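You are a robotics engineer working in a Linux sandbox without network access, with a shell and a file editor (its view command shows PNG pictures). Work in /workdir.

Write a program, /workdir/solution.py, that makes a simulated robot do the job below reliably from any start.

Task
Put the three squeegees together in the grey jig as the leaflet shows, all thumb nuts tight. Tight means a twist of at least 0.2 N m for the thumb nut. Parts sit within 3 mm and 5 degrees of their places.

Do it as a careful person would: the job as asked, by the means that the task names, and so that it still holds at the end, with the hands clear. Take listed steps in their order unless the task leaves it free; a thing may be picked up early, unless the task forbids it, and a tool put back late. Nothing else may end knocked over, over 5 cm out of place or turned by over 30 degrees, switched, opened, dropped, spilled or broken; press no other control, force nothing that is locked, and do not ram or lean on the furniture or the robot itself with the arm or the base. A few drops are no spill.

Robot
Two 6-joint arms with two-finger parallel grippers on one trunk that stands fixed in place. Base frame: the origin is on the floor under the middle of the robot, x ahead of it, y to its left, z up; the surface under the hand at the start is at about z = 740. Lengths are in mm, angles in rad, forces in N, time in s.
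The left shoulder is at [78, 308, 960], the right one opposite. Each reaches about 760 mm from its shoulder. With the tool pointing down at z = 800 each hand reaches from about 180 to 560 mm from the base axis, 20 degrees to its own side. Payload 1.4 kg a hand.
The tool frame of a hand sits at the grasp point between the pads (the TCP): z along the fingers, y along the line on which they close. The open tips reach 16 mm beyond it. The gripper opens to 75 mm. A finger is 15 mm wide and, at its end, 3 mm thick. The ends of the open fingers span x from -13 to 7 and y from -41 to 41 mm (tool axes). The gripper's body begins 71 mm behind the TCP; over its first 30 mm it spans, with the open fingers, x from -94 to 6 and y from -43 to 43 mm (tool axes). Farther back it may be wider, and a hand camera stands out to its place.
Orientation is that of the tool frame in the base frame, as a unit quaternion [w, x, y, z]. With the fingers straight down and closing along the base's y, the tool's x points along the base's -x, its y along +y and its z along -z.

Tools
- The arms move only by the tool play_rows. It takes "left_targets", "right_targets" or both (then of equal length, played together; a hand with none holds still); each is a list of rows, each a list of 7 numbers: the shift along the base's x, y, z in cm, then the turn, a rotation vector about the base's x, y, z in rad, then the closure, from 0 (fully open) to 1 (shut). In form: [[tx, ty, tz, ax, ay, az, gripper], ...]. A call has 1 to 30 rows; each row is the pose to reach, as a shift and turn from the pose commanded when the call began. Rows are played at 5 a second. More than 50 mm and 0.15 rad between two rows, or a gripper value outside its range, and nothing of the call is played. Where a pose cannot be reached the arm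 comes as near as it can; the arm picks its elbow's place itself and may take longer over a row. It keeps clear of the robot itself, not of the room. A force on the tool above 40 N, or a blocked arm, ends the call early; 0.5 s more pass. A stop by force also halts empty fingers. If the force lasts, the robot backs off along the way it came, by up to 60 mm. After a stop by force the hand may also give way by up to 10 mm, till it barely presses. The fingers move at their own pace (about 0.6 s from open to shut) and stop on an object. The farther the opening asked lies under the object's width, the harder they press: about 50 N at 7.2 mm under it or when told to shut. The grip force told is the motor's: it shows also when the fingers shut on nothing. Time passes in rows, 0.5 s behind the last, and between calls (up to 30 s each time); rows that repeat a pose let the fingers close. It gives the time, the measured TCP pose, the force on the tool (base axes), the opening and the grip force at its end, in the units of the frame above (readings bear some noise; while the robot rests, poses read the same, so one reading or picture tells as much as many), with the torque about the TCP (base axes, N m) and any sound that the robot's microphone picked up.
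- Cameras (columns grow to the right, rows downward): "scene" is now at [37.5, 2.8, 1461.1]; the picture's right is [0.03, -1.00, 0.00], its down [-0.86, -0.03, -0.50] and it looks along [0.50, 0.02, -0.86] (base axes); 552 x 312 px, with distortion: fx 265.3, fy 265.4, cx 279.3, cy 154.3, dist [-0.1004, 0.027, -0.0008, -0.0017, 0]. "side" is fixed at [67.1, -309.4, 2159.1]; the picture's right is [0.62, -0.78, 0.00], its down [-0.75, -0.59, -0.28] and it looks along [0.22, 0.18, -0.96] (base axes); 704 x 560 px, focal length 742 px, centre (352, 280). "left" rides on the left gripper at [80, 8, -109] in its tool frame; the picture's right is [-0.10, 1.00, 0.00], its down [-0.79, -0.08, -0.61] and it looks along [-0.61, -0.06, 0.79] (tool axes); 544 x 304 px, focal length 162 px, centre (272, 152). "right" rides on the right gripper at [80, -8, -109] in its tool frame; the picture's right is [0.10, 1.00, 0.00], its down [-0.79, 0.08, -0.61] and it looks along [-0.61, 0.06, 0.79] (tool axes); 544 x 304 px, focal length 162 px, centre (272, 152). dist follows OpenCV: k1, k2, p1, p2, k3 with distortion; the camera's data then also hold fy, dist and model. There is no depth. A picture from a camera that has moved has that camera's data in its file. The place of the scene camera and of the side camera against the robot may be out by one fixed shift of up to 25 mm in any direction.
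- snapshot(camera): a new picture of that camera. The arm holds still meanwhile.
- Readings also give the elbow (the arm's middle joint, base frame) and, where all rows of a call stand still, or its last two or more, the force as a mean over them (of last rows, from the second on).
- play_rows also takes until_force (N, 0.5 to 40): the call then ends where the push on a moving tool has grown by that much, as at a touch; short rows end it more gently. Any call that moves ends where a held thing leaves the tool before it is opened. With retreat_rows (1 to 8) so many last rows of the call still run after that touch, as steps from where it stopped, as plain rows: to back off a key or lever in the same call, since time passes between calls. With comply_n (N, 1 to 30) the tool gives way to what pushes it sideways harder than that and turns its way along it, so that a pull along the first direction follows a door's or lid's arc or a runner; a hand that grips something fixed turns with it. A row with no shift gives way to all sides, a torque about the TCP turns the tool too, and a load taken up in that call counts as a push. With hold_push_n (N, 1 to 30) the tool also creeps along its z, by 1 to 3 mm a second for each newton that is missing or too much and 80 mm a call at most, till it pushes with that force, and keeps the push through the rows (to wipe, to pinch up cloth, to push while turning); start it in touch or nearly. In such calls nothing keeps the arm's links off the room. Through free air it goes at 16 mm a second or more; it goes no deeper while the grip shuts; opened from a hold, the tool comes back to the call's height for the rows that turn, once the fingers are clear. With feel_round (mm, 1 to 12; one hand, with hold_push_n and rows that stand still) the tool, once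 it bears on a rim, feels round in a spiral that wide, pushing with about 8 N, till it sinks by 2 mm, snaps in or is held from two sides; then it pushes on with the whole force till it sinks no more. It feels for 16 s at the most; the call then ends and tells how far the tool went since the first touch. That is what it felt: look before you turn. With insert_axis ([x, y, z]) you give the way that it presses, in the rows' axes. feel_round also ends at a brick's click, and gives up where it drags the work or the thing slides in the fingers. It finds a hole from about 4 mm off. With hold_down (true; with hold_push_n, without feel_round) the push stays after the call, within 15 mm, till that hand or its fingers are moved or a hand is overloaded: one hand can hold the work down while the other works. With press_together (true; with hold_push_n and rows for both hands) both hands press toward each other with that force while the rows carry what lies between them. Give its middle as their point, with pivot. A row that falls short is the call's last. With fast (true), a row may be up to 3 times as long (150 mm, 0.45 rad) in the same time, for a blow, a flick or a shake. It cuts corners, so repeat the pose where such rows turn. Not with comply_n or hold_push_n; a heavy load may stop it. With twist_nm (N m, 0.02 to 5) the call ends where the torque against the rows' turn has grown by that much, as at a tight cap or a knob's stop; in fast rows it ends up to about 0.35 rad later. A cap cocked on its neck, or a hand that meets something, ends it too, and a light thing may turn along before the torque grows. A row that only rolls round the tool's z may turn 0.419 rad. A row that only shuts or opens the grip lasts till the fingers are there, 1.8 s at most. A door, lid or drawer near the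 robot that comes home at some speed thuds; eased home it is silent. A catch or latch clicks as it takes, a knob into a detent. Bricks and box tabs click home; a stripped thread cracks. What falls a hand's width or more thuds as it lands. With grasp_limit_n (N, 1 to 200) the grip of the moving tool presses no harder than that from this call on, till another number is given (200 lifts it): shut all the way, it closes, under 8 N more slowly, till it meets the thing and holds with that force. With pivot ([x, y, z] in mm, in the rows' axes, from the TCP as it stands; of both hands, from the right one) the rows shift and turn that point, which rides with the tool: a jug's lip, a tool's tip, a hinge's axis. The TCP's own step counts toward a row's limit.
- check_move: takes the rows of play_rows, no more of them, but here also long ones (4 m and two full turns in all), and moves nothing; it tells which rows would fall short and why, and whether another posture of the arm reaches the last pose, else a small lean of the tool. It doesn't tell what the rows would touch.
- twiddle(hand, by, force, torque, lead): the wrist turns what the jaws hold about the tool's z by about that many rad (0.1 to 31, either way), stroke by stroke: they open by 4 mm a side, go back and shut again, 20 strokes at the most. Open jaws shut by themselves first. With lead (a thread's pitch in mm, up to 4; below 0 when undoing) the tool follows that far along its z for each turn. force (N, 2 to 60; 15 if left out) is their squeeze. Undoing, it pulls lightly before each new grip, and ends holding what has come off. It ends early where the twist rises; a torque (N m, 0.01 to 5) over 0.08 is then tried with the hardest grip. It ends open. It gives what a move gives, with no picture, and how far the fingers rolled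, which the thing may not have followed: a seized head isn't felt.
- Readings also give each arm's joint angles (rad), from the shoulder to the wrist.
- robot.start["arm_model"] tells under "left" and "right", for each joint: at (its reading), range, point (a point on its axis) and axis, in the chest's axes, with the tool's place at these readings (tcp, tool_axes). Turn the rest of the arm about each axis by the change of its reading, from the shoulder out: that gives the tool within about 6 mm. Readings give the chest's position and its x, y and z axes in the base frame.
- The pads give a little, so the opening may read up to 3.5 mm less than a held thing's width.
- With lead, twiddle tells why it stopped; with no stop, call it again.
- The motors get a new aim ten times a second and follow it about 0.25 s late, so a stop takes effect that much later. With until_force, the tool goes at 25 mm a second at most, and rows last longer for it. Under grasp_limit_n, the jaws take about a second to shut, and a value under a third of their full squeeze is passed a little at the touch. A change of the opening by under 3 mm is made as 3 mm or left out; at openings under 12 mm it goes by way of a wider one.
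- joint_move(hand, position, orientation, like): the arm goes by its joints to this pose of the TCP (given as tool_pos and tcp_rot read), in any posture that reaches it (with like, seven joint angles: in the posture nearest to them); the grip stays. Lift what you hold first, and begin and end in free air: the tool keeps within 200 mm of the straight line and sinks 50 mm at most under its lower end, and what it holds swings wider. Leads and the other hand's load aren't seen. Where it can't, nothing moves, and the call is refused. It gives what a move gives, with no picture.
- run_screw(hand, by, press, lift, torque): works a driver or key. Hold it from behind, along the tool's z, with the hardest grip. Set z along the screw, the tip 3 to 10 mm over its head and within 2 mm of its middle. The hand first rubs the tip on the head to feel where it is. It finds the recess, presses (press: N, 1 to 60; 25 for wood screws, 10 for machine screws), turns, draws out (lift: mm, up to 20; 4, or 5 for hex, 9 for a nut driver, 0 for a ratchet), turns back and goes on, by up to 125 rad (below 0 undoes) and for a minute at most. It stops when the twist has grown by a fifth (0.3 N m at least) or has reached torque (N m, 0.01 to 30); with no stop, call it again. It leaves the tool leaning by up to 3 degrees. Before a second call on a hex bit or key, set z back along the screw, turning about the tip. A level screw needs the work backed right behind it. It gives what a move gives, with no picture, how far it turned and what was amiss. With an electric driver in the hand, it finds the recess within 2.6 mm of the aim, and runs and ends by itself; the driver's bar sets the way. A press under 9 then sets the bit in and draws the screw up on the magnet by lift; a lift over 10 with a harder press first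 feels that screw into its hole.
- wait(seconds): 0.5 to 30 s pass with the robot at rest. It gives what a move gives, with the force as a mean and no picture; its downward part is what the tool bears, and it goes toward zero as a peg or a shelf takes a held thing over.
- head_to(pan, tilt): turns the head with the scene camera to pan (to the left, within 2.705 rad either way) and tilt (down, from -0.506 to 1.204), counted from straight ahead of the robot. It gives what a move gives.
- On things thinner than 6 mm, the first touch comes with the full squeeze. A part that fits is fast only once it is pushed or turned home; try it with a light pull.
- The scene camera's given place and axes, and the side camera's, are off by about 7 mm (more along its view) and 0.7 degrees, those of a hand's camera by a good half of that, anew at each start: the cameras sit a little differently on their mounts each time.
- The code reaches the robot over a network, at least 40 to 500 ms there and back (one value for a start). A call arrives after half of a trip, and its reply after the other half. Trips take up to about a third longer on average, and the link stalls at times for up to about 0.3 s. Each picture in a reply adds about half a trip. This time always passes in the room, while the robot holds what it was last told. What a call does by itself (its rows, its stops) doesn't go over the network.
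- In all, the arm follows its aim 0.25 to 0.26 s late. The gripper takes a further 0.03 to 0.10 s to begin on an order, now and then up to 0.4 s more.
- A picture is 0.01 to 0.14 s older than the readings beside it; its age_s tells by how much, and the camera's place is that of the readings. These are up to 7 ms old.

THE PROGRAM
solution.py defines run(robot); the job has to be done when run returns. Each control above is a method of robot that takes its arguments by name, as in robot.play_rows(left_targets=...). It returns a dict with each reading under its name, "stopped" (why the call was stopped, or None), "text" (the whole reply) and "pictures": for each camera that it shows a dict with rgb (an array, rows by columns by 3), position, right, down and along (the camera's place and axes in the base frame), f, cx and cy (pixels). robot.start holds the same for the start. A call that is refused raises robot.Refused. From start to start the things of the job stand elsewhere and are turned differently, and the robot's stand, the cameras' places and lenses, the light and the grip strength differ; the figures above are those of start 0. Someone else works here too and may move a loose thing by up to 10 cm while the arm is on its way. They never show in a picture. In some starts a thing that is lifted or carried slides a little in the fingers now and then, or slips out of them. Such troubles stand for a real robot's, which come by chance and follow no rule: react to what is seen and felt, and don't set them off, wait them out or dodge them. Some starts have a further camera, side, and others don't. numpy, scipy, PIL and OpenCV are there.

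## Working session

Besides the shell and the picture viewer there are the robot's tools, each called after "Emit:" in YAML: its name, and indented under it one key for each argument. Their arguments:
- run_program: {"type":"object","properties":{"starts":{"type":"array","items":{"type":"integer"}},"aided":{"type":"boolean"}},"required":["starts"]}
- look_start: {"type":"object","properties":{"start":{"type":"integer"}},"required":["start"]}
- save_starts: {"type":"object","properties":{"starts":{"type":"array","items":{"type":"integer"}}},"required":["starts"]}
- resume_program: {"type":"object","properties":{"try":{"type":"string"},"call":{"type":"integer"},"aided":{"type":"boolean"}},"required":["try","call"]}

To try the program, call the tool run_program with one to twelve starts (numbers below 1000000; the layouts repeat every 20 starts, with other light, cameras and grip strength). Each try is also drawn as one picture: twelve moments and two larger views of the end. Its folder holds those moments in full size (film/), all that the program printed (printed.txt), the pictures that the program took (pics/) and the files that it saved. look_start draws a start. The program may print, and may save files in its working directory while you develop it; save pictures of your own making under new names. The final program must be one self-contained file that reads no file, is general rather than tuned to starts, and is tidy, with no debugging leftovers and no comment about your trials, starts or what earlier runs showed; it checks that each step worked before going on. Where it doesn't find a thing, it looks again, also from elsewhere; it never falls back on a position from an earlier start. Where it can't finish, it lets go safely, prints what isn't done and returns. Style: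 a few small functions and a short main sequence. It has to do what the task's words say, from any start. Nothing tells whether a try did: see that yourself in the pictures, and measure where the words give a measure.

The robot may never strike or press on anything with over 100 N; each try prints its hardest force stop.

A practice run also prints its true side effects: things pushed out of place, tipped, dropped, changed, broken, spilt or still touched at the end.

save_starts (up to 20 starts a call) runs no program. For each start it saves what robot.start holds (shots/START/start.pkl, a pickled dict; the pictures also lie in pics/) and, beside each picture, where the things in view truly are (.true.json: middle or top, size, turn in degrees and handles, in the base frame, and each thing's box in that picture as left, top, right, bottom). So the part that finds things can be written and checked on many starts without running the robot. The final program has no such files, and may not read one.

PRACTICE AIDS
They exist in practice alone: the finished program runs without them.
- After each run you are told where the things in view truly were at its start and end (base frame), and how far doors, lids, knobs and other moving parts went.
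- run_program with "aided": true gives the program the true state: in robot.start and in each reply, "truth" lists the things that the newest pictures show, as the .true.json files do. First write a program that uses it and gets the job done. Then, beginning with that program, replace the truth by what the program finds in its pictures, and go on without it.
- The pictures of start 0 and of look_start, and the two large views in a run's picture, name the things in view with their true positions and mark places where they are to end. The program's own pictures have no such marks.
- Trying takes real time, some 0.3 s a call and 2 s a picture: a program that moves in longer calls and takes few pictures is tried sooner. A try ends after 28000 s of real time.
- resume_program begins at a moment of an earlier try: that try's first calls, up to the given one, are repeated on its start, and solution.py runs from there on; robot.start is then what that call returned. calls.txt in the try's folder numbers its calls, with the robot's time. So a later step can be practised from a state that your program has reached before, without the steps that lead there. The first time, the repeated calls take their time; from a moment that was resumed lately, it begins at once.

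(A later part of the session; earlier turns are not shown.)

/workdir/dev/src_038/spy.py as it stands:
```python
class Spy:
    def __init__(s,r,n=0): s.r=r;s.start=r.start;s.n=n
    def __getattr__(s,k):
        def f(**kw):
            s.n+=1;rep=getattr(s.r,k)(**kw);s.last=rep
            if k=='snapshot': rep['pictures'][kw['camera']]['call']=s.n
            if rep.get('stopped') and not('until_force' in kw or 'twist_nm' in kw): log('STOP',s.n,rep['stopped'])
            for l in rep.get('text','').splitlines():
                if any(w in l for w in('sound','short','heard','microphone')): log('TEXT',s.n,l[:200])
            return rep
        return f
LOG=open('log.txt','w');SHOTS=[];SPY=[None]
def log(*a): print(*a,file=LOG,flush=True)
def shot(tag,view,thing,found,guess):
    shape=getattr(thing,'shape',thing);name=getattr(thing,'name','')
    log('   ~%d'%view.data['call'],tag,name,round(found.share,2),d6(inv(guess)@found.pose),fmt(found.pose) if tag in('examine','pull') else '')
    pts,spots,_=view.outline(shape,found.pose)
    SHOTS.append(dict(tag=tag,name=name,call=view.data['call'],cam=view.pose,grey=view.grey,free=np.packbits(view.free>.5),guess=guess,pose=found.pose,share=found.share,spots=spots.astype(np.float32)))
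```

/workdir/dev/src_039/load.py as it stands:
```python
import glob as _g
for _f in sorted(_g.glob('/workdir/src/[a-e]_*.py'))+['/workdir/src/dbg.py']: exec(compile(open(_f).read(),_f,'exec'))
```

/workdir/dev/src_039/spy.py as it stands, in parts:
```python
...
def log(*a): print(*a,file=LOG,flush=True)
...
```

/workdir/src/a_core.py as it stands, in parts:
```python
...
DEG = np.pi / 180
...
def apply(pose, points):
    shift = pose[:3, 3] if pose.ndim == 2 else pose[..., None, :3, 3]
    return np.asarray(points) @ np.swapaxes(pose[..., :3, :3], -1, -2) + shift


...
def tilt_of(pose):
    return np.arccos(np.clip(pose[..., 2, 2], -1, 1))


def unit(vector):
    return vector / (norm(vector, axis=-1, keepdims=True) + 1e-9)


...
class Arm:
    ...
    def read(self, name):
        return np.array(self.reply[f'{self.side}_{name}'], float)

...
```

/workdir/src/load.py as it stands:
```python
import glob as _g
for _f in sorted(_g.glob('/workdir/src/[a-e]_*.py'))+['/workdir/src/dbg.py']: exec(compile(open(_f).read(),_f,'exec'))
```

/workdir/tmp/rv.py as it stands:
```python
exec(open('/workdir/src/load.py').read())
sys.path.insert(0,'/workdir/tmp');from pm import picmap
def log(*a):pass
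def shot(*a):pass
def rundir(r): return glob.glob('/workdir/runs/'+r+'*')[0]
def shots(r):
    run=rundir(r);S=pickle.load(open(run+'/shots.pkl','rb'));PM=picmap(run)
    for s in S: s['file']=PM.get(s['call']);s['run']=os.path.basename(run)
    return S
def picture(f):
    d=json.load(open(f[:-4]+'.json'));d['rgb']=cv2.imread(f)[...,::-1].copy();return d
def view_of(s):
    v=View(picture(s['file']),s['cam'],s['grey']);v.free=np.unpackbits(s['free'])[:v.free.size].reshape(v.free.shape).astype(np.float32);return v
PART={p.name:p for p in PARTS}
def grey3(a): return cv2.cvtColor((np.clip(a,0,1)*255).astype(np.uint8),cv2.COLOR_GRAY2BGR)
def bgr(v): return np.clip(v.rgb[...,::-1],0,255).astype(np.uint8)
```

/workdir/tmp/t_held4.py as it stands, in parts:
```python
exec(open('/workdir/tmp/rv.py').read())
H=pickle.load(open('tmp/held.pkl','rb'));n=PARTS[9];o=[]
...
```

```bash
cd /workdir && awk '/^CHECKPOINT 1058/{f=1} f' runs/044_start408/log.txt | head -150 | cut -c1-220
```

```text
CHECKPOINT 1058
== place long squeegee's right nut t 2086.1
jig (397.3 -19.2 740.0 y-88.5 t0.1 0.0) 0.75
  beyond 4.4
  spotted (298.0 138.0 749.0 y0.0 t0.0 0.0)
   ~1065 examine long squeegee's right nut 0.29 [5.4 2.9 -5.4 | 9.6 6.7 -109.7] (303.4 140.9 743.6 y-110.0 t0.0 10.0)
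   ~1067 examine long squeegee's right nut 0.3 [5.4 2.9 -5.4 | 9.6 6.7 -109.7] (303.4 140.9 743.6 y-110.0 t0.0 10.0)
 plan long squeegee's right nut left 26 (302.5 140.5 762.6 y-95.0 t2.6 4.7) (309.0 206.0 748.5 y-20.0 t0.0 0.0) (306.5 206.9 767.3 y-20.0 t0.0 -5.0) 0.13
   ~1072 pick long squeegee's right nut 0.83 [-5.0 0.0 7.3 | -0.1 -0.1 0.0] 
   settled 2 [-0.51  0.62  0.18]
   ~1075 pick long squeegee's right nut 0.84 [-1.8 0.7 1.1 | -0.0 -0.1 -0.0] 
   settled 1 [-0.39  0.32 -0.89]
   ~1077 pick long squeegee's right nut 0.72 [0.7 -0.4 -1.0 | -0.1 -0.2 0.0] 
  lowered [-0.1 1.2 0.2 | 0.3 -0.1 0.1] [-0.5  0.7  0. ] False
  gripped 24.0
  lowered [1.1 -0.1 12.2 | -0.2 -0.0 -0.1] [-1.5  0.2  0. ] True
== place long squeegee's right nut t 2147.3
jig (397.3 -19.2 740.0 y-88.5 t0.1 0.0) 0.74
  beyond 4.4
  spotted (309.0 206.0 748.5 y-20.0 t0.0 0.0)
   ~1090 examine long squeegee's right nut 0.26 [11.8 0.3 2.0 | 0.0 0.0 20.0] (320.2 202.3 750.5 y0.0 t0.0 0.0)
   ~1092 examine long squeegee's right nut 0.27 [11.8 0.3 2.0 | 0.0 0.0 20.0] (320.2 202.3 750.5 y0.0 t0.0 0.0)
 plan long squeegee's right nut right 26 (318.1 198.6 769.7 y60.0 t0.0 -15.0) (484.1 -86.9 776.1 y31.5 t-0.0 -0.1) (480.5 -89.2 795.2 y31.5 t-0.0 -15.1) 0.54
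   ~1096 pick long squeegee's right nut 0.89 [4.0 -0.6 0.5 | 0.0 -0.1 0.0] 
   settled 2 [ 0.78  0.39 -0.19]
   ~1099 pick long squeegee's right nut 0.89 [-2.0 0.1 -0.9 | 0.0 -0.2 -0.0] 
   settled 2 [-0.51 -0.63 -0.96]
   ~1102 pick long squeegee's right nut 0.8 [-0.4 0.6 1.7 | 0.1 -0.2 -0.0] 
   settled 1 [-0.21  0.42  0.25]
  lowered [1.6 0.5 1.6 | 0.0 -0.2 -0.0] [ 0.  -1.1  0.5] False
  gripped 24.3
STOP 1107 stopped in row 4 (right hand): the held thing left the tool; the commanded pose is now the measured one
TROUBLE stopped in row 4 (right hand): the held thing left the tool; the commanded pose is now the measured one
== place long squeegee's right nut t 2192.0
jig (397.3 -19.2 740.0 y-88.5 t0.1 0.0) 0.74
  beyond 4.4
  spotted (304.0 200.0 749.0 y0.0 t0.0 0.0)
   ~1117 examine long squeegee's right nut 0.25 [0.3 -1.5 17.6 | 137.9 115.7 -0.0] (304.3 198.5 766.6 y80.0 t-180.0 -0.0)
   ~1119 examine long squeegee's right nut 0.26 [0.3 -1.5 17.6 | 137.9 115.7 -0.0] (304.3 198.5 766.6 y80.0 t-180.0 -0.0)
 plan long squeegee's right nut right 26 (303.0 191.4 764.1 y80.0 t0.0 -30.0) (309.0 -264.0 772.3 y106.9 t-147.4 0.0) (307.6 -259.4 778.3 y-73.1 t0.0 40.0) 2.71
   ~1125 pick long squeegee's right nut 0.78 [-3.1 -1.8 0.6 | 0.0 -0.1 0.0] 
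   settled 2 [-0.21 -0.83  0.57]
   ~1128 pick long squeegee's right nut 0.68 [-0.6 0.9 0.9 | 0.0 0.1 -0.0] 
   settled 1 [ 0.02 -0.44 -0.04]
   ~1130 pick long squeegee's right nut 0.72 [-1.3 0.9 0.5 | -0.0 0.1 -0.0] 
   settled 2 [ 0.33  0.53 -0.11]
  lowered [5.0 -0.5 3.5 | -0.1 -0.2 -0.3] [-0.5  0.3 -0.4] True
TROUBLE the fingers do not get down to the long squeegee's right nut
== place long squeegee's right nut t 2257.5
jig (397.3 -19.2 740.0 y-88.5 t0.1 0.0) 0.74
  beyond 4.4
  spotted (304.0 200.0 749.0 y0.0 t0.0 0.0)
   ~1142 examine long squeegee's right nut 0.25 [-0.1 -2.1 17.6 | -103.2 147.4 0.0] (303.9 197.9 766.6 y-110.0 t-180.0 0.0)
   ~1144 examine long squeegee's right nut 0.25 [-0.1 -2.1 17.6 | -103.2 147.4 0.0] (303.9 197.9 766.6 y-110.0 t-180.0 0.0)
 plan long squeegee's right nut right 26 (299.7 191.9 764.2 y55.0 t0.0 -30.0) (309.0 -262.0 772.3 y107.4 t147.4 0.0) (307.6 -257.4 778.3 y-72.6 t0.0 40.0) 3.73
   ~1150 pick long squeegee's right nut 0.81 [-6.9 -1.6 3.0 | -0.0 -0.2 0.0] 
   settled 3 [ 0.49  0.11 -0.04]
   ~1154 pick long squeegee's right nut 0.75 [1.2 0.0 0.2 | 0.1 0.1 -0.0] 
   settled 1 [ 0.42  0.37 -0.04]
   ~1156 pick long squeegee's right nut 0.76 [-0.6 0.9 -0.9 | 0.3 -0.1 0.0] 
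  lowered [4.5 -1.5 4.8 | 0.2 -0.3 -0.2] [0.7 2.1 2.9] True
TROUBLE the fingers do not get down to the long squeegee's right nut
== place long squeegee's right nut t 2314.7
jig (397.3 -19.2 740.0 y-88.4 t0.1 0.0) 0.75
  beyond 4.4
  spotted (304.0 200.0 749.0 y0.0 t0.0 0.0)
   ~1166 examine long squeegee's right nut 0.24 [0.6 -1.6 17.9 | 169.1 61.6 -0.0] (304.6 198.4 766.9 y40.0 t180.0 0.0)
   ~1168 examine long squeegee's right nut 0.25 [0.6 -1.6 17.9 | 169.1 61.6 -0.0] (304.6 198.4 766.9 y40.0 t180.0 0.0)
 plan long squeegee's right nut right 26 (310.1 193.7 764.4 y140.0 t0.0 -30.0) (309.0 -262.0 772.3 y107.4 t147.4 0.0) (307.6 -257.4 778.3 y-72.6 t0.0 40.0) 3.73
   ~1174 pick long squeegee's right nut 0.59 [7.7 -1.8 -6.7 | 0.1 -0.2 0.0] 
   settled 2 [-0.34  0.1  -1.11]
   ~1177 pick long squeegee's right nut 0.67 [-10.5 1.0 8.8 | -0.1 0.1 0.0] 
   settled 1 [ 0.08 -0.51 -0.04]
   ~1179 pick long squeegee's right nut 0.68 [-3.0 0.4 1.0 | -0.1 0.1 0.0] 
   settled 1 [-0.54 -0.96 -0.67]
  lowered [3.6 -0.2 6.3 | 0.0 -0.2 0.0] [-1.3  0.1 -0.4] True
TROUBLE the fingers do not get down to the long squeegee's right nut
== place long squeegee's right nut t 2378.5
jig (397.3 -19.2 740.0 y-88.5 t0.1 0.0) 0.74
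  beyond 4.4
  spotted (304.0 200.0 749.0 y0.0 t0.0 0.0)
   ~1190 examine long squeegee's right nut 0.24 [0.3 -2.0 16.8 | -115.7 137.9 0.0] (304.3 198.0 765.8 y-100.0 t180.0 0.0)
   ~1192 examine long squeegee's right nut 0.26 [0.3 -2.0 16.8 | -115.7 137.9 0.0] (304.3 198.0 765.8 y-100.0 t180.0 0.0)
 plan long squeegee's right nut right 26 (305.0 190.8 763.3 y95.0 t-0.0 -30.0) (309.0 -262.0 772.3 y107.4 t147.4 0.0) (307.6 -257.4 778.3 y-72.6 t0.0 40.0) 5.3
   ~1198 pick long squeegee's right nut 0.71 [-4.1 -0.9 1.0 | -0.3 0.1 0.0] 
   settled 2 [ 0.78 -0.13 -0.52]
   ~1201 pick long squeegee's right nut 0.7 [-1.6 0.1 0.8 | -0.0 0.0 -0.0] 
   settled 1 [0.47 1.02 0.2 ]
   ~1203 pick long squeegee's right nut 0.7 [-1.4 1.3 -0.2 | 0.3 -0.0 0.0] 
   settled 1 [ 0.39  0.75 -0.03]
  lowered [3.8 0.0 4.8 | 0.1 0.0 -0.1] [-0.7 -0.9  1.5] True
TROUBLE the fingers do not get down to the long squeegee's right nut
== place long squeegee's right nut t 2435.9
jig (397.3 -19.2 740.0 y-88.5 t0.1 0.0) 0.74
  beyond 4.4
  spotted (304.0 200.0 749.0 y0.0 t0.0 0.0)
   ~1214 examine long squeegee's right nut 0.26 [0.5 -1.8 16.3 | 103.2 147.4 -0.0] (304.5 198.2 765.3 y110.0 t180.0 0.0)
   ~1216 examine long squeegee's right nut 0.25 [0.5 -1.8 16.3 | 103.2 147.4 -0.0] (304.5 198.2 765.3 y110.0 t180.0 0.0)
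 plan long squeegee's right nut right 26 (307.5 194.6 764.4 y-50.0 t-0.0 35.0) (309.0 -262.0 772.3 y107.4 t-147.4 -0.0) (309.7 -264.3 776.4 y-72.6 t-0.0 -35.0) 5.45
   ~1222 pick long squeegee's right nut 0.61 [-1.1 -0.1 -19.1 | 0.0 0.0 -0.0] 
   settled 3 [-0.01 -0.91 -0.43]
   ~1226 pick long squeegee's right nut 0.61 [-0.3 0.9 0.2 | 0.0 -0.1 0.0] 
   settled 1 [ 0.41 -0.73  0.79]
   ~1228 pick long squeegee's right nut 0.54 [0.1 -0.6 1.5 | 0.2 -0.2 -0.0] 
   settled 2 [-0.04  0.11  0.61]
  lowered [0.3 -0.7 0.1 | -0.1 0.1 -0.2] [ 0.2 -0.3  0.9] False
  gripped 13.4
TROUBLE the long squeegee's right nut is not in the fingers
== place long squeegee's right nut t 2501.3
  lowered [-15.9 0.0 20.5 | -0.1 0.6 0.1] [0.1 0.5 0.5] True
jig (397.3 -19.2 740.0 y-88.4 t0.1 0.0) 0.74
  beyond 4.4
  spotted (302.0 200.0 749.0 y0.0 t0.0 0.0)
   ~1243 examine long squeegee's right nut 0.25 [0.5 -0.7 17.4 | 103.2 147.4 -0.0] (302.5 199.3 766.4 y110.0 t180.0 0.0)
   ~1245 examine long squeegee's right nut 0.26 [0.5 -0.7 17.4 | 103.2 147.4 -0.0] (302.5 199.3 766.4 y110.0 t180.0 0.0)
 plan long squeegee's right nut right 26 (297.9 193.8 763.9 y50.0 t-0.0 -30.0) (309.0 -262.0 772.3 y107.4 t147.4 0.0) (307.6 -257.4 778.3 y-72.6 t0.0 40.0) 6.26
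   ~1251 pick long squeegee's right nut 0.75 [-5.4 -1.3 2.5 | -0.0 -0.1 0.0] 
   settled 2 [0.8  0.59 0.15]
   ~1254 pick long squeegee's right nut 0.8 [0.0 0.8 -0.5 | -0.1 0.2 -0.0] 
   settled 1 [ 0.83  0.47 -0.11]
   ~1256 pick long squeegee's right nut 0.75 [-0.5 -0.7 -0.1 | -0.0 -0.1 -0.0] 
  lowered [3.0 -0.1 4.9 | -0.2 -0.0 0.3] [ 0.6 -1.1  1.2] True
TROUBLE the fingers do not get down to the long squeegee's right nut
== place long squeegee's right nut t 2568.3
jig (397.3 -19.2 740.0 y-88.4 t0.1 0.0) 0.75
  beyond 4.4
  spotted (302.0 200.0 749.0 y0.0 t0.0 0.0)
   ~1266 examine long squeegee's right nut 0.24 [0.3 -0.7 17.5 | -177.3 31.3 0.0] (302.3 199.3 766.5 y-20.0 t180.0 0.0)
   ~1268 examine long squeegee's right nut 0.25 [0.3 -0.7 17.5 | -177.3 31.3 0.0] (302.3 199.3 766.5 y-20.0 t180.0 0.0)
 plan long squeegee's right nut right 26 (306.1 196.7 765.7 y-35.0 t-0.0 35.0) (309.0 -262.0 772.3 y107.4 t-147.4 -0.0) (309.7 -264.3 776.4 y-72.6 t-0.0 -35.0) 6.92
   ~1274 pick long squeegee's right nut 0.62 [-0.9 -0.0 -18.9 | 0.1 -0.1 0.0] 
   settled 2 [-0.64 -0.16  0.1 ]
   ~1277 pick long squeegee's right nut 0.57 [-0.6 -0.7 -1.5 | -0.0 -0.0 -0.0] 
   settled 1 [-0.44  0.48 -0.04]
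   ~1279 pick long squeegee's right nut 0.66 [0.4 -0.1 0.4 | -0.1 -0.3 0.0] 
  lowered [-0.1 -0.3 0.6 | -0.1 0.1 0.1] [-1.6 -0.6  0.6] False
  gripped 0.0
TROUBLE the long squeegee's right nut is not in the fingers
== place long squeegee's right nut t 2625.2
jig (397.3 -19.2 740.0 y-88.5 t0.1 0.0) 0.75
  beyond 4.4
  spotted (302.0 200.0 749.0 y0.0 t0.0 0.0)
   ~1291 examine long squeegee's right nut 0.25 [0.2 -1.6 17.1 | 103.2 147.4 -0.0] (302.2 198.4 766.1 y110.0 t180.0 0.0)
   ~1293 examine long squeegee's right nut 0.26 [0.2 -1.6 17.1 | 103.2 147.4 -0.0] (302.2 198.4 766.1 y110.0 t180.0 0.0)
 plan long squeegee's right nut right 26 (306.9 192.8 763.7 y130.0 t0.0 -30.0) (309.0 -262.0 772.3 y107.4 t147.4 0.0) (307.6 -257.4 778.3 y-72.6 t0.0 40.0) 8.07
   ~1299 pick long squeegee's right nut 0.51 [11.8 -3.0 -10.5 | 0.1 -0.3 -0.0] 
   settled 2 [ 0.72  0.17 -0.35]
   ~1302 pick long squeegee's right nut 0.6 [-18.3 1.6 13.3 | -0.2 0.1 0.0] 
   settled 2 [-0.62 -0.39 -0.6 ]
   ~1305 pick long squeegee's right nut 0.64 [1.8 0.3 -0.5 | -0.1 0.3 -0.0] 
```

```bash
cd /workdir && cat src/b_cal.py | sed -n 1,60p; python3 tmp/sh.py 044_start415 915 917 967 969 992 994 1014 1016 k=1.3 c=4 crop=100,20,450,280
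```

```text
# ---------------------------------------------------------------- finding things

CELL = 2                                    # mm in a map of the table
JIG = jig_shape()
LOOSE = (30, 30, 30, .2, .2, .2)            # spreads of a pose: in any way, or for a thing that lies flat
FLAT = (20, 20, 3, .01, .01, .3)


def table_map(view, image, middle, span):
    """The image as from above, on a level through the middle: the places and their values."""
    xs, ys = (np.arange(-half, half + 1, CELL) for half in span)
    places = grid(xs, ys, [0]).reshape(len(xs), len(ys), 3) + middle
    return places, sample(image, view.pixels(places))


def match(places, values, pattern, yaws, count=1):
    """The poses at which a map's values suit a pattern best, each with its score. The pattern lists weights, each
    with the (x, y, half x, half y) boxes over whose mean it counts."""
    size = int(max(np.hypot(abs(x) + dx, abs(y) + dy) for _, boxes in pattern for x, y, dx, dy in boxes) / CELL) + 1
    steps = np.arange(-size, size + 1) * CELL
    points, stencil = grid(steps, steps)[:, None], np.zeros((len(steps), len(steps)))
    for weight, boxes in pattern:
        boxes = np.array(boxes)
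        inside = np.clip((boxes[:, 2:] - abs(points - boxes[:, :2])) / CELL + .5, 0, 1).prod(2).max(1)
        stencil += weight * inside.reshape(stencil.shape) / inside.sum()
    turns = (cv2.getRotationMatrix2D((size, size), yaw / DEG, 1) for yaw in yaws)
    scores = np.array([cv2.filter2D(values, -1, cv2.warpAffine(stencil, turn, stencil.shape)) for turn in turns])
    turn, score = scores.argmax(0), scores.max(0)
    for _ in range(count):
        cell = np.unravel_index(score.argmax(), score.shape)
        yield at(*places[cell], yaws[turn[cell]]), score[cell]
        score[norm(places - places[cell], axis=2) < 22] = -np.inf


def spot_jig(view, shape):
    """The jig's rough pose, from the pattern of its dark brackets."""
    places, grey = table_map(view, np.log(view.rgb.mean(2) + 10), (450, 0, TABLE + PLATE + 4), (330, 400))
    dark = np.minimum(cv2.morphologyEx(grey, cv2.MORPH_BLACKHAT, np.ones((11, 11))), .5)
    corners = [(u, v, length / 2, y) for length, y in zip(LENGTHS, SLOT_Y) for u in (-1, 1) for v in (-1, 1)]
    walls = [(u * (half - 5), y + v * 32.5, 14, 4) for u, v, half, y in corners]
    walls += [(u * (half + 4.5), y + v * 22.5, 4, 14) for u, v, half, y in corners]
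    pose, _ = next(match(places, dark, [(1, walls), (-1, [(0, 0, 125, 145)])], np.arange(0, 360, 3) * DEG))
    return fit(view, shape, pose @ at(z=-PLATE - 4), (20, 20, .01, .001, .001, .1), 2.5)


def plate_colour(view, jig):
    spots = view.pixels(apply(jig, grid(np.arange(-120, 121, 10), np.arange(-140, 141, 10), [PLATE])))[None]
    return np.median(sample(view.rgb, spots)[sample(view.free, spots) > .99], 0)


# ---------------------------------------------------------------- calibration

# Places to see the jig from: the arm's turn past it (degrees), reach, height, lean and its turn inwards (degrees).
CALIBRATION = ((0, 300, 950, 0, 0), (-20, 330, 880, 0, 0), (18, 330, 880, 0, 0), (5, 280, 840, 15, 0),
               (20, 400, 850, 15, -90), (15, 480, 850, 10, 0), (8, 420, 830, 0, 0), (0, 510, 840, 25, 0),
               (-12, 400, 830, 20, 90), (-15, 510, 840, 0, 0), (-28, 560, 850, 20, 0), (-40, 460, 880, 0, 0),
               (-32, 400, 870, 15, 90), (-35, 300, 860, 10, 90), (-5, 360, 830, 10, 180))

8
```

View /workdir/tmp/m.png

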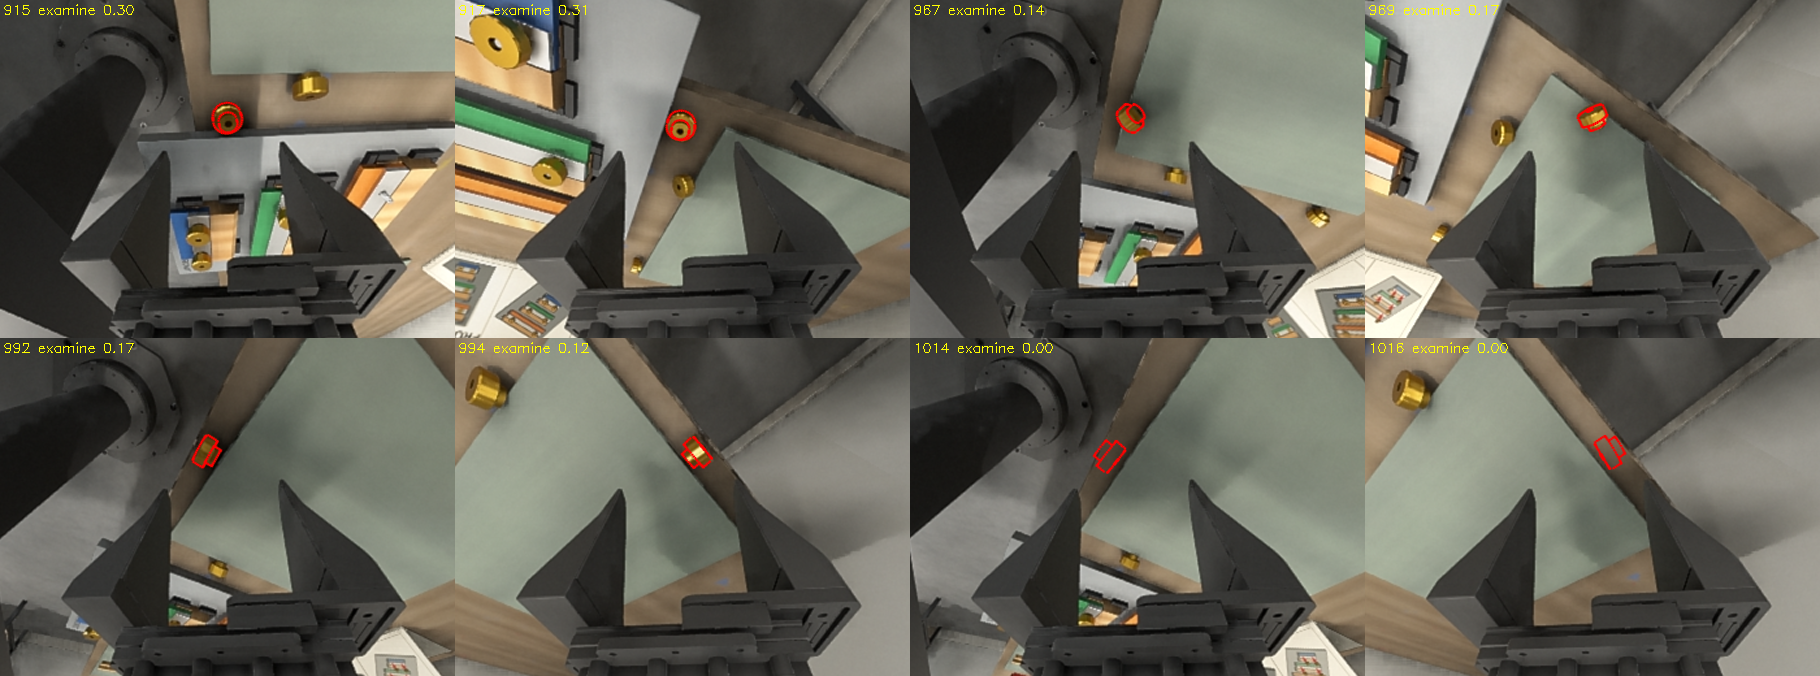

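```bash
cd /workdir && python3 tmp/sh.py 044_start408 1125 1130 1174 1177 1179 1222 1226 1228 1274 1279 1299 1302 k=2 c=4 r=90
```

```text
12
```

View /workdir/tmp/m.png

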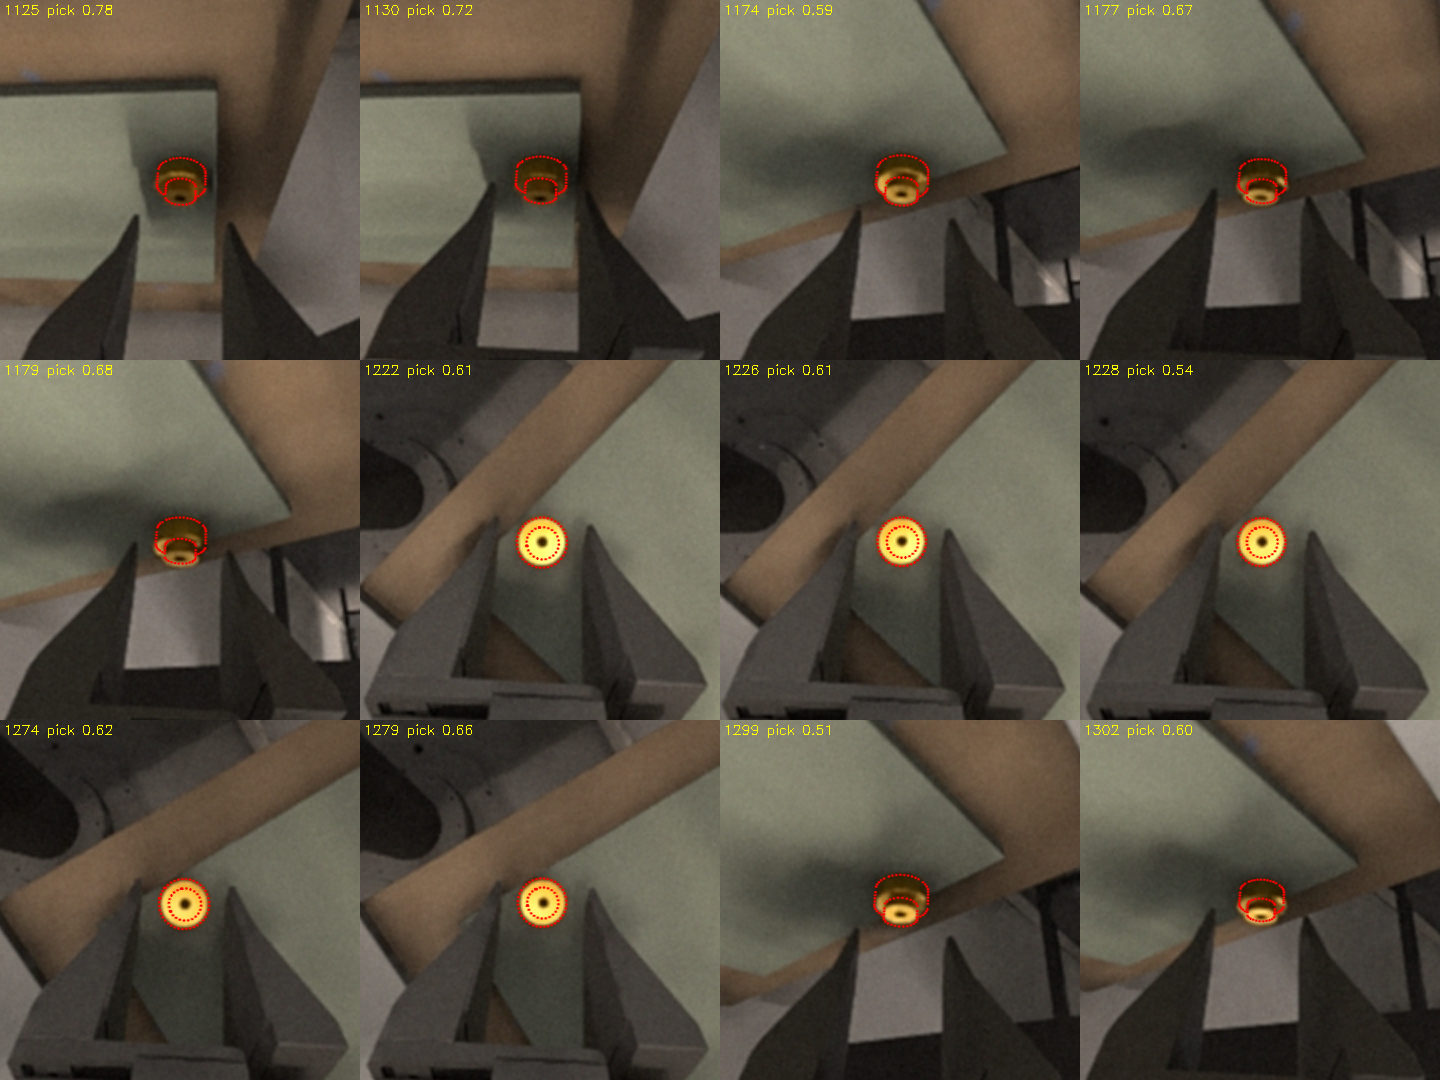

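```bash
cd /workdir && cat src/spy.py && cat > tmp/t_pickz.py <<'E'
exec(open('/workdir/tmp/rv.py').read())
import re
rows=[]
for d in sorted(glob.glob('/workdir/runs/044_*')):
    S=shots(os.path.basename(d));L=open(d+'/log.txt').read()
    ex=None;picks=[]
    def flush():
        if ex is not None and picks:
            p=picks[-1];c=p['call'];tail=L[L.index('~%d pick'%c):];tail=tail[:tail.index('==')] if '==' in tail else tail
            felt=re.search(r'felt (\S+)',tail);hold=re.search(r'hold .*?\[(\S+)',tail);gr=re.search(r'gripped (\S+)',tail);lo=re.search(r'lowered \[(\S+) \S+ (\S+)',tail)
            mid=lambda M:apply(M,[0,0,8])
            ray=unit(mid(p['pose'])-p['cam'][:3,3]);ang=np.arccos(-ray[2])/DEG
            print(os.path.basename(d)[-3:],c,'tilt %3.0f ang %2.0f ex z %.1f'%(tilt_of(ex['pose'])/DEG,ang,mid(ex['pose'])[2]),'pick z',' '.join('%.1f'%mid(q['pose'])[2] for q in picks),'along %.1f'%((mid(p['pose'])-mid(ex['pose']))@ray),'side %.1f'%norm(np.cross(mid(p['pose'])-mid(ex['pose']),ray)),'lo',lo and lo.groups(),'w',gr and gr[1],'x',hold and hold[1],'felt',felt and felt[1])
    for s in S:
        if 'nut' not in s['name']: continue
        if s['tag']=='examine':
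            flush();picks=[];ex=s
        if s['tag']=='pick': picks.append(s)
    flush()
E
python3 tmp/t_pickz.py | sed "s/[(),']//g"
```

```text
class Spy:
    def __init__(s,r,n=0): s.r=r;s.start=r.start;s.n=n;s.Refused=getattr(r,'Refused',KeyError)
    def __getattr__(s,k):
        def f(**kw):
            s.n+=1;rep=getattr(s.r,k)(**kw);s.last=rep
            if k=='snapshot': rep['pictures'][kw['camera']]['call']=s.n
            if rep.get('stopped') and not('until_force' in kw or 'twist_nm' in kw): log('STOP',s.n,rep['stopped'])
            for l in rep.get('text','').splitlines():
                if any(w in l for w in('sound','short','heard','microphone')): log('TEXT',s.n,l[:200])
            return rep
        return f
LOG=open('log.txt','w');SHOTS=[];SPY=[None]
def log(*a): print(*a,file=LOG,flush=True)
def shot(tag,view,thing,found,guess):
    shape=getattr(thing,'shape',thing);name=getattr(thing,'name','')
    log('   ~%d'%view.data['call'],tag,name,round(found.share,2),d6(inv(guess)@found.pose),fmt(found.pose) if tag in('examine','pull') else '')
    pts,spots,_=view.outline(shape,found.pose)
    SHOTS.append(dict(tag=tag,name=name,call=view.data['call'],cam=view.pose,grey=view.grey,free=np.packbits(view.free>.5),guess=guess,pose=found.pose,share=found.share,spots=spots.astype(np.float32)))
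400 438 tilt   0 ang 31 ex z 758.7 pick z 759.7 760.5 along -2.5 side 0.8 lo 0.6 -0.4 w 24.5 x 0.4 felt 15.0
400 548 tilt   0 ang 32 ex z 750.9 pick z 753.6 754.7 along -4.7 side 1.6 lo 0.2 -0.2 w 25.0 x 0.2 felt 18.6
400 664 tilt   0 ang 32 ex z 759.6 pick z 757.1 757.8 758.2 along 1.3 side 1.2 lo -0.6 1.7 w 24.8 x 1.7 felt 13.9
400 788 tilt   0 ang 40 ex z 758.3 pick z 758.0 758.5 along -0.5 side 1.3 lo 0.8 0.7 w 24.7 x 1.6 felt 13.9
400 913 tilt   0 ang 41 ex z 757.8 pick z 759.2 760.4 760.5 along -3.1 side 0.6 lo -0.2 1.6 w 24.5 x 0.1 felt 17.2
400 1028 tilt  50 ang 17 ex z 753.2 pick z 756.8 757.6 757.2 along -4.4 side 1.8 lo 0.2 0.8 w 24.8 x None felt None
400 1056 tilt   0 ang 25 ex z 757.3 pick z 752.3 755.7 754.2 along 2.8 side 1.3 lo 0.5 1.0 w 24.7 x 1.3 felt 9.7
404 508 tilt   0 ang 30 ex z 758.4 pick z 759.5 759.7 along -2.2 side 1.9 lo 0.4 -0.3 w 24.8 x 0.9 felt 16.7
404 619 tilt   0 ang 30 ex z 759.5 pick z 759.0 757.9 757.7 along 2.2 side 0.2 lo -0.3 0.1 w 24.6 x 1.2 felt 13.5
404 734 tilt  90 ang 20 ex z 756.4 pick z 755.1 752.8 755.0 along 1.6 side 1.1 lo 0.1 0.8 w 24.4 x None felt None
404 757 tilt  50 ang  7 ex z 762.5 pick z 763.0 762.4 along 0.1 side 1.0 lo 0.0 0.4 w 24.4 x None felt None
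404 778 tilt   0 ang 30 ex z 759.0 pick z 755.7 757.4 757.0 along 2.2 side 0.3 lo -0.0 1.0 w 24.8 x 1.7 felt 12.4
404 892 tilt  10 ang 30 ex z 754.2 pick z 756.7 756.2 757.2 along -3.6 side 0.4 lo 0.5 2.0 w 24.8 x None felt None
404 916 tilt   0 ang 30 ex z 759.5 pick z 755.6 757.2 757.3 along 2.4 side 0.3 lo 0.3 0.4 w 24.8 x 1.8 felt 13.0
404 1027 tilt   0 ang 30 ex z 756.3 pick z 757.4 758.8 758.5 along -2.1 side 1.5 lo 0.6 0.3 w 24.4 x 0.4 felt 14.5
404 1140 tilt  90 ang 11 ex z 755.7 pick z 755.5 753.0 752.7 along 3.4 side 1.5 lo -6.4 14.8 w None x None felt None
404 1160 tilt  90 ang 50 ex z 755.4 pick z 758.1 755.2 754.8 along -2.3 side 2.8 lo -0.0 1.3 w 24.4 x None felt None
404 1180 tilt   0 ang 30 ex z 759.3 pick z 755.4 756.8 along 2.5 side 1.0 lo 0.6 0.2 w 24.8 x -0.4 felt 13.6
408 464 tilt   0 ang 31 ex z 760.4 pick z 758.6 758.5 along 2.1 side 0.7 lo 0.2 1.9 w 24.3 x None felt None
408 485 tilt   0 ang 31 ex z 759.7 pick z 755.9 757.5 757.3 along 3.2 side 0.8 lo 0.6 1.3 w 24.6 x 0.5 felt 11.9
408 595 tilt   0 ang 32 ex z 759.0 pick z 755.3 756.7 along 2.1 side 1.4 lo -0.9 -1.3 w 24.6 x 1.6 felt 12.4
408 708 tilt   0 ang 31 ex z 759.8 pick z 757.7 760.6 759.1 along 0.8 side 0.2 lo 0.6 0.0 w 24.6 x 0.7 felt 12.9
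408 828 tilt   0 ang 40 ex z 758.4 pick z 758.0 759.3 759.7 along -1.7 side 2.2 lo 0.5 0.8 w 25.0 x 1.3 felt 14.0
408 943 tilt  50 ang 22 ex z 752.1 pick z 752.9 751.8 along -0.1 side 1.7 lo -0.0 0.2 w 24.3 x None felt None
408 963 tilt   0 ang 36 ex z 759.9 pick z 758.1 758.6 along 1.5 side 0.4 lo -0.9 -0.3 w 25.0 x 1.4 felt 12.9
408 1077 tilt  10 ang 27 ex z 751.5 pick z 759.5 760.9 759.7 along -9.5 side 0.6 lo -0.1 0.2 w 24.0 x None felt None
408 1102 tilt   0 ang 48 ex z 758.5 pick z 759.0 758.1 759.8 along 0.3 side 2.0 lo 1.6 1.6 w 24.3 x None felt None
408 1130 tilt 180 ang 63 ex z 758.6 pick z 758.0 757.1 756.7 along 5.4 side 0.7 lo 5.0 3.5 w None x None felt None
408 1156 tilt 180 ang 63 ex z 758.6 pick z 755.6 755.5 756.3 along 6.7 side 1.5 lo 4.5 4.8 w None x None felt None
408 1179 tilt 180 ang 63 ex z 758.9 pick z 765.5 756.8 755.8 along 6.6 side 0.8 lo 3.6 6.3 w None x None felt None
408 1203 tilt 180 ang 63 ex z 757.8 pick z 756.8 756.0 756.2 along 6.9 side 1.9 lo 3.8 4.8 w None x None felt None
408 1228 tilt 180 ang  3 ex z 757.3 pick z 776.4 776.2 774.6 along -17.3 side 2.0 lo 0.3 0.1 w 13.4 x None felt None
408 1256 tilt 180 ang 63 ex z 758.4 pick z 755.9 756.4 756.5 along 6.0 side 1.8 lo 3.0 4.9 w None x None felt None
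408 1279 tilt 180 ang  3 ex z 758.5 pick z 777.4 779.0 778.6 along -20.1 side 1.7 lo -0.1 0.6 w 0.0 x None felt None
408 1305 tilt 180 ang 63 ex z 758.1 pick z 768.6 755.5 756.0 along 5.2 side 1.4 lo 4.1 5.6 w None x None felt None
409 393 tilt  50 ang 27 ex z 757.2 pick z 761.7 761.7 along -4.6 side 1.6 lo None w None x None felt None
409 411 tilt  50 ang 29 ex z 756.5 pick z 764.8 766.8 along -4.2 side 13.8 lo None w None x None felt None
409 429 tilt  50 ang 31 ex z 758.3 pick z 754.0 754.0 along 4.3 side 1.3 lo None w None x None felt None
409 447 tilt  50 ang 30 ex z 756.7 pick z 752.1 752.1 along 4.8 side 1.0 lo None w None x None felt None
409 465 tilt  50 ang 26 ex z 757.4 pick z 762.1 762.1 along -4.3 side 2.2 lo None w None x None felt None
409 483 tilt  50 ang 31 ex z 757.7 pick z 750.0 750.0 along 8.9 side 0.5 lo None w None x None felt None
409 501 tilt  40 ang 28 ex z 755.7 pick z 761.2 758.5 along 3.2 side 12.1 lo None w None x None felt None
409 515 tilt  40 ang 30 ex z 756.9 pick z 750.8 along 6.6 side 0.9 lo None w None x None felt None
409 542 tilt  50 ang 23 ex z 763.5 pick z 773.3 765.7 along -3.0 side 2.6 lo None w None x None felt None
409 556 tilt 150 ang 28 ex z 801.7 pick z 774.9 along 30.6 side 0.9 lo None w None x None felt None
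410 595 tilt   0 ang 31 ex z 749.8 pick z 751.7 751.8 along -2.6 side 1.6 lo -0.2 0.6 w 24.3 x 1.2 felt 17.5
410 710 tilt   0 ang 31 ex z 760.3 pick z 752.1 755.7 755.9 along 4.9 side 0.7 lo 0.0 0.2 w 24.6 x 1.4 felt 11.6
410 822 tilt   0 ang 31 ex z 759.6 pick z 752.1 755.0 755.2 along 4.9 side 1.5 lo -0.5 0.2 w 24.3 x 1.6 felt 11.4
410 937 tilt   0 ang 45 ex z 760.3 pick z 756.9 758.8 759.0 along 1.9 side 1.9 lo 0.2 1.8 w 24.6 x 0.5 felt 14.1
410 1056 tilt   0 ang 31 ex z 759.3 pick z 753.6 756.9 757.0 along 2.4 side 0.9 lo 0.4 1.8 w 25.0 x 0.7 felt 13.6
410 1172 tilt  50 ang 55 ex z 753.5 pick z 755.9 755.2 754.7 along -3.8 side 1.3 lo -0.4 -0.0 w 24.6 x None felt None
410 1193 tilt   0 ang 27 ex z 758.9 pick z 751.0 753.6 753.8 along 5.2 side 1.1 lo -0.1 0.7 w 25.0 x 2.4 felt 9.9
411 487 tilt   0 ang 30 ex z 760.0 pick z 760.7 760.7 along -1.3 side 0.9 lo 0.3 0.6 w 24.9 x 0.6 felt 16.3
411 595 tilt   0 ang 30 ex z 749.4 pick z 755.5 755.3 along -7.3 side 1.3 lo 0.1 0.5 w 24.2 x -0.5 felt 21.0
411 702 tilt   0 ang 30 ex z 760.6 pick z 757.4 758.8 along 1.9 side 0.3 lo 0.1 -0.2 w 24.9 x 1.2 felt 12.6
411 814 tilt   0 ang 30 ex z 759.1 pick z 757.2 758.9 759.0 along 0.1 side 0.8 lo -0.3 1.0 w 24.6 x 0.8 felt 13.9
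411 928 tilt  90 ang 10 ex z 755.3 pick z 756.8 753.4 750.6 along 5.1 side 1.8 lo -5.5 14.4 w None x None felt None
411 943 tilt   0 ang 21 ex z 758.5 pick z 758.3 758.0 along 0.6 side 0.3 lo -0.1 -0.7 w 24.9 x -4.3 felt 15.8
411 1067 tilt  90 ang 11 ex z 756.2 pick z 758.0 752.2 752.4 along 4.1 side 2.0 lo -8.0 16.0 w None x None felt None
411 1088 tilt  90 ang 49 ex z 755.0 pick z 755.6 755.1 along -3.6 side 3.1 lo -0.4 -0.0 w 24.4 x None felt None
411 1108 tilt   0 ang 30 ex z 759.4 pick z 756.9 757.9 along 0.9 side 1.8 lo 0.1 -0.2 w 24.4 x 1.0 felt 15.2
413 552 tilt   0 ang 32 ex z 760.4 pick z 756.7 758.0 757.1 along 3.5 side 1.1 lo -1.5 0.4 w 24.8 x 1.3 felt 10.7
413 663 tilt   0 ang 31 ex z 758.5 pick z 757.6 757.7 along 0.3 side 1.6 lo 0.5 -0.7 w 24.8 x 0.4 felt 13.8
413 799 tilt   0 ang 27 ex z 758.8 pick z 755.8 757.0 757.7 along 2.2 side 2.1 lo 1.2 1.0 w 24.8 x -0.5 felt 13.6
413 910 tilt   0 ang 32 ex z 759.2 pick z 755.2 758.1 757.7 along 1.5 side 0.7 lo 0.1 0.2 w 24.8 x 0.3 felt 13.8
413 1022 tilt   0 ang 32 ex z 759.6 pick z 754.5 756.9 757.3 along 2.4 side 1.4 lo -0.9 0.7 w 24.5 x 2.1 felt 13.2
413 1143 tilt  90 ang 27 ex z 760.4 pick z 755.2 756.2 756.4 along 4.3 side 0.3 lo -0.6 1.7 w 24.5 x None felt None
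413 1162 tilt   0 ang 50 ex z 759.9 pick z 757.7 758.7 along 1.5 side 0.3 lo 0.2 -0.6 w 24.5 x 0.7 felt 11.9
414 572 tilt  10 ang 36 ex z 753.1 pick z 754.4 752.3 753.5 along -1.0 side 0.8 lo -0.3 -0.1 w 24.8 x None felt None
414 595 tilt   0 ang 32 ex z 758.4 pick z 758.4 757.7 759.5 along -0.8 side 0.9 lo 1.0 0.8 w 24.5 x -0.9 felt 14.9
414 716 tilt   0 ang 31 ex z 761.2 pick z 761.9 761.9 761.3 along -0.2 side 0.7 lo -0.2 -0.1 w 24.8 x 0.4 felt 15.7
414 831 tilt   0 ang 30 ex z 758.8 pick z 758.7 759.4 along -0.7 side 1.0 lo 0.7 0.8 w 24.5 x 0.1 felt 14.1
414 947 tilt   0 ang 31 ex z 762.0 pick z 760.9 761.5 along 0.4 side 0.8 lo -0.4 1.1 w 24.1 x -0.6 felt 19.7
414 1065 tilt   0 ang 31 ex z 759.1 pick z 758.1 760.0 759.7 along -0.2 side 2.1 lo 0.1 1.8 w 24.1 x -0.3 felt 14.9
414 1182 tilt 100 ang 36 ex z 754.7 pick z 759.9 758.0 756.1 along -2.5 side 1.3 lo -0.6 0.0 w 24.5 x None felt None
414 1209 tilt  90 ang  2 ex z 765.2 pick z 766.0 767.0 767.2 along -2.1 side 2.7 lo -1.2 0.0 w 24.8 x None felt None
414 1229 tilt   0 ang 49 ex z 759.9 pick z 760.5 760.0 along -1.2 side 1.6 lo 0.5 0.9 w 24.8 x 2.1 felt 15.0
415 537 tilt   0 ang 31 ex z 759.9 pick z 758.2 758.2 along 1.4 side 1.3 lo 0.1 -0.4 w 24.5 x None felt None
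415 556 tilt   0 ang 31 ex z 761.1 pick z 759.7 759.6 along 1.5 side 0.9 lo 0.5 -0.2 w 24.3 x 0.0 felt 13.1
415 668 tilt   0 ang 32 ex z 760.5 pick z 757.7 758.2 758.6 along 2.0 side 1.3 lo 0.5 1.9 w 24.9 x 1.5 felt 12.6
415 785 tilt   0 ang 59 ex z 759.5 pick z 762.6 760.0 760.0 along -2.0 side 0.6 lo 0.4 0.2 w 24.5 x -1.3 felt 14.3
415 928 tilt 180 ang 60 ex z 750.4 pick z 752.1 750.1 748.8 along 0.2 side 1.9 lo 6.3 15.1 w None x None felt None
415 952 tilt 180 ang 61 ex z 749.0 pick z 752.0 749.7 748.9 along 0.1 side 1.2 lo 2.1 2.0 w 24.5 x None felt None
415 978 tilt 100 ang  4 ex z 763.9 pick z 755.4 757.9 758.6 along 5.4 side 1.9 lo -0.4 1.2 w 24.5 x None felt None
415 1001 tilt 100 ang 38 ex z 757.9 pick z 756.2 756.8 along -0.6 side 2.6 lo 0.7 0.9 w 24.9 x None felt None
415 1033 tilt  60 ang 18 ex z 752.0 pick z 754.1 755.8 755.3 along -3.4 side 1.0 lo 0.1 0.9 w 24.3 x None felt None
415 1052 tilt   0 ang 31 ex z 758.2 pick z 755.5 756.3 along 1.8 side 0.7 lo -0.0 -0.0 w 24.9 x 1.2 felt 11.9
415 1171 tilt  90 ang 57 ex z 755.0 pick z 754.4 755.1 754.5 along -4.2 side 3.3 lo 0.2 1.6 w 25.1 x None felt None
415 1193 tilt   0 ang 32 ex z 759.6 pick z 757.0 757.9 758.4 along 1.3 side 0.2 lo 0.4 1.4 w 24.9 x 0.8 felt 13.1
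416 521 tilt   0 ang 30 ex z 757.9 pick z 757.1 757.3 along 0.4 side 1.6 lo 0.1 0.2 w 24.8 x 1.0 felt 13.4
416 639 tilt  10 ang 35 ex z 751.9 pick z 753.2 754.3 along -3.0 side 0.3 lo -0.1 -0.4 w 24.3 x None felt None
416 658 tilt   0 ang 30 ex z 757.6 pick z 755.7 756.8 along 0.7 side 1.0 lo 0.2 0.8 w 24.3 x 1.4 felt 13.5
416 772 tilt   0 ang 30 ex z 758.8 pick z 759.1 760.1 760.7 along -2.3 side 0.6 lo 1.1 1.8 w 24.7 x None felt None
416 792 tilt   0 ang 30 ex z 758.0 pick z 756.2 758.1 along -0.0 side 1.1 lo 0.0 -0.2 w 24.7 x 1.3 felt 13.3
416 907 tilt   0 ang 39 ex z 756.9 pick z 759.7 759.4 along -3.5 side 2.3 lo 0.3 0.7 w 25.0 x 0.9 felt 15.0
416 1019 tilt   0 ang 30 ex z 758.9 pick z 756.4 756.5 along 2.8 side 1.5 lo -0.1 0.1 w 24.5 x 1.2 felt 11.5
416 1138 tilt   0 ang 57 ex z 758.2 pick z 756.1 756.3 along 2.2 side 1.7 lo 0.4 0.4 w 24.7 x 2.3 felt 11.9
419 432 tilt   0 ang 32 ex z 757.8 pick z 761.3 761.5 along -4.5 side 1.1 lo -0.6 -0.3 w 24.7 x 0.9 felt 17.8
419 543 tilt   0 ang 32 ex z 752.8 pick z 755.5 755.7 756.2 along -4.7 side 1.3 lo 0.6 0.8 w 24.3 x -0.3 felt 20.6
419 669 tilt 100 ang 29 ex z 754.0 pick z 758.4 759.6 759.8 along -5.8 side 1.8 lo -0.1 -0.0 w 24.5 x None felt None
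419 693 tilt  80 ang  4 ex z 764.8 pick z 754.3 756.6 757.6 along 7.3 side 1.7 lo -1.0 1.6 w 24.5 x None felt None
419 714 tilt   0 ang 32 ex z 759.5 pick z 758.1 759.0 along 0.3 side 0.6 lo 0.1 -0.1 w 24.8 x 0.6 felt 14.0
419 828 tilt   0 ang 42 ex z 760.4 pick z 758.7 760.8 762.2 along -2.5 side 0.8 lo 0.6 1.7 w 24.7 x 0.7 felt 15.7
419 941 tilt   0 ang 37 ex z 758.9 pick z 758.6 758.1 along 0.3 side 1.8 lo -0.2 -0.7 w 24.8 x 1.5 felt 14.4
419 1051 tilt   0 ang 60 ex z 758.2 pick z 758.2 756.9 756.8 along 1.8 side 1.8 lo 0.0 0.2 w 24.8 x 2.0 felt 11.2
```

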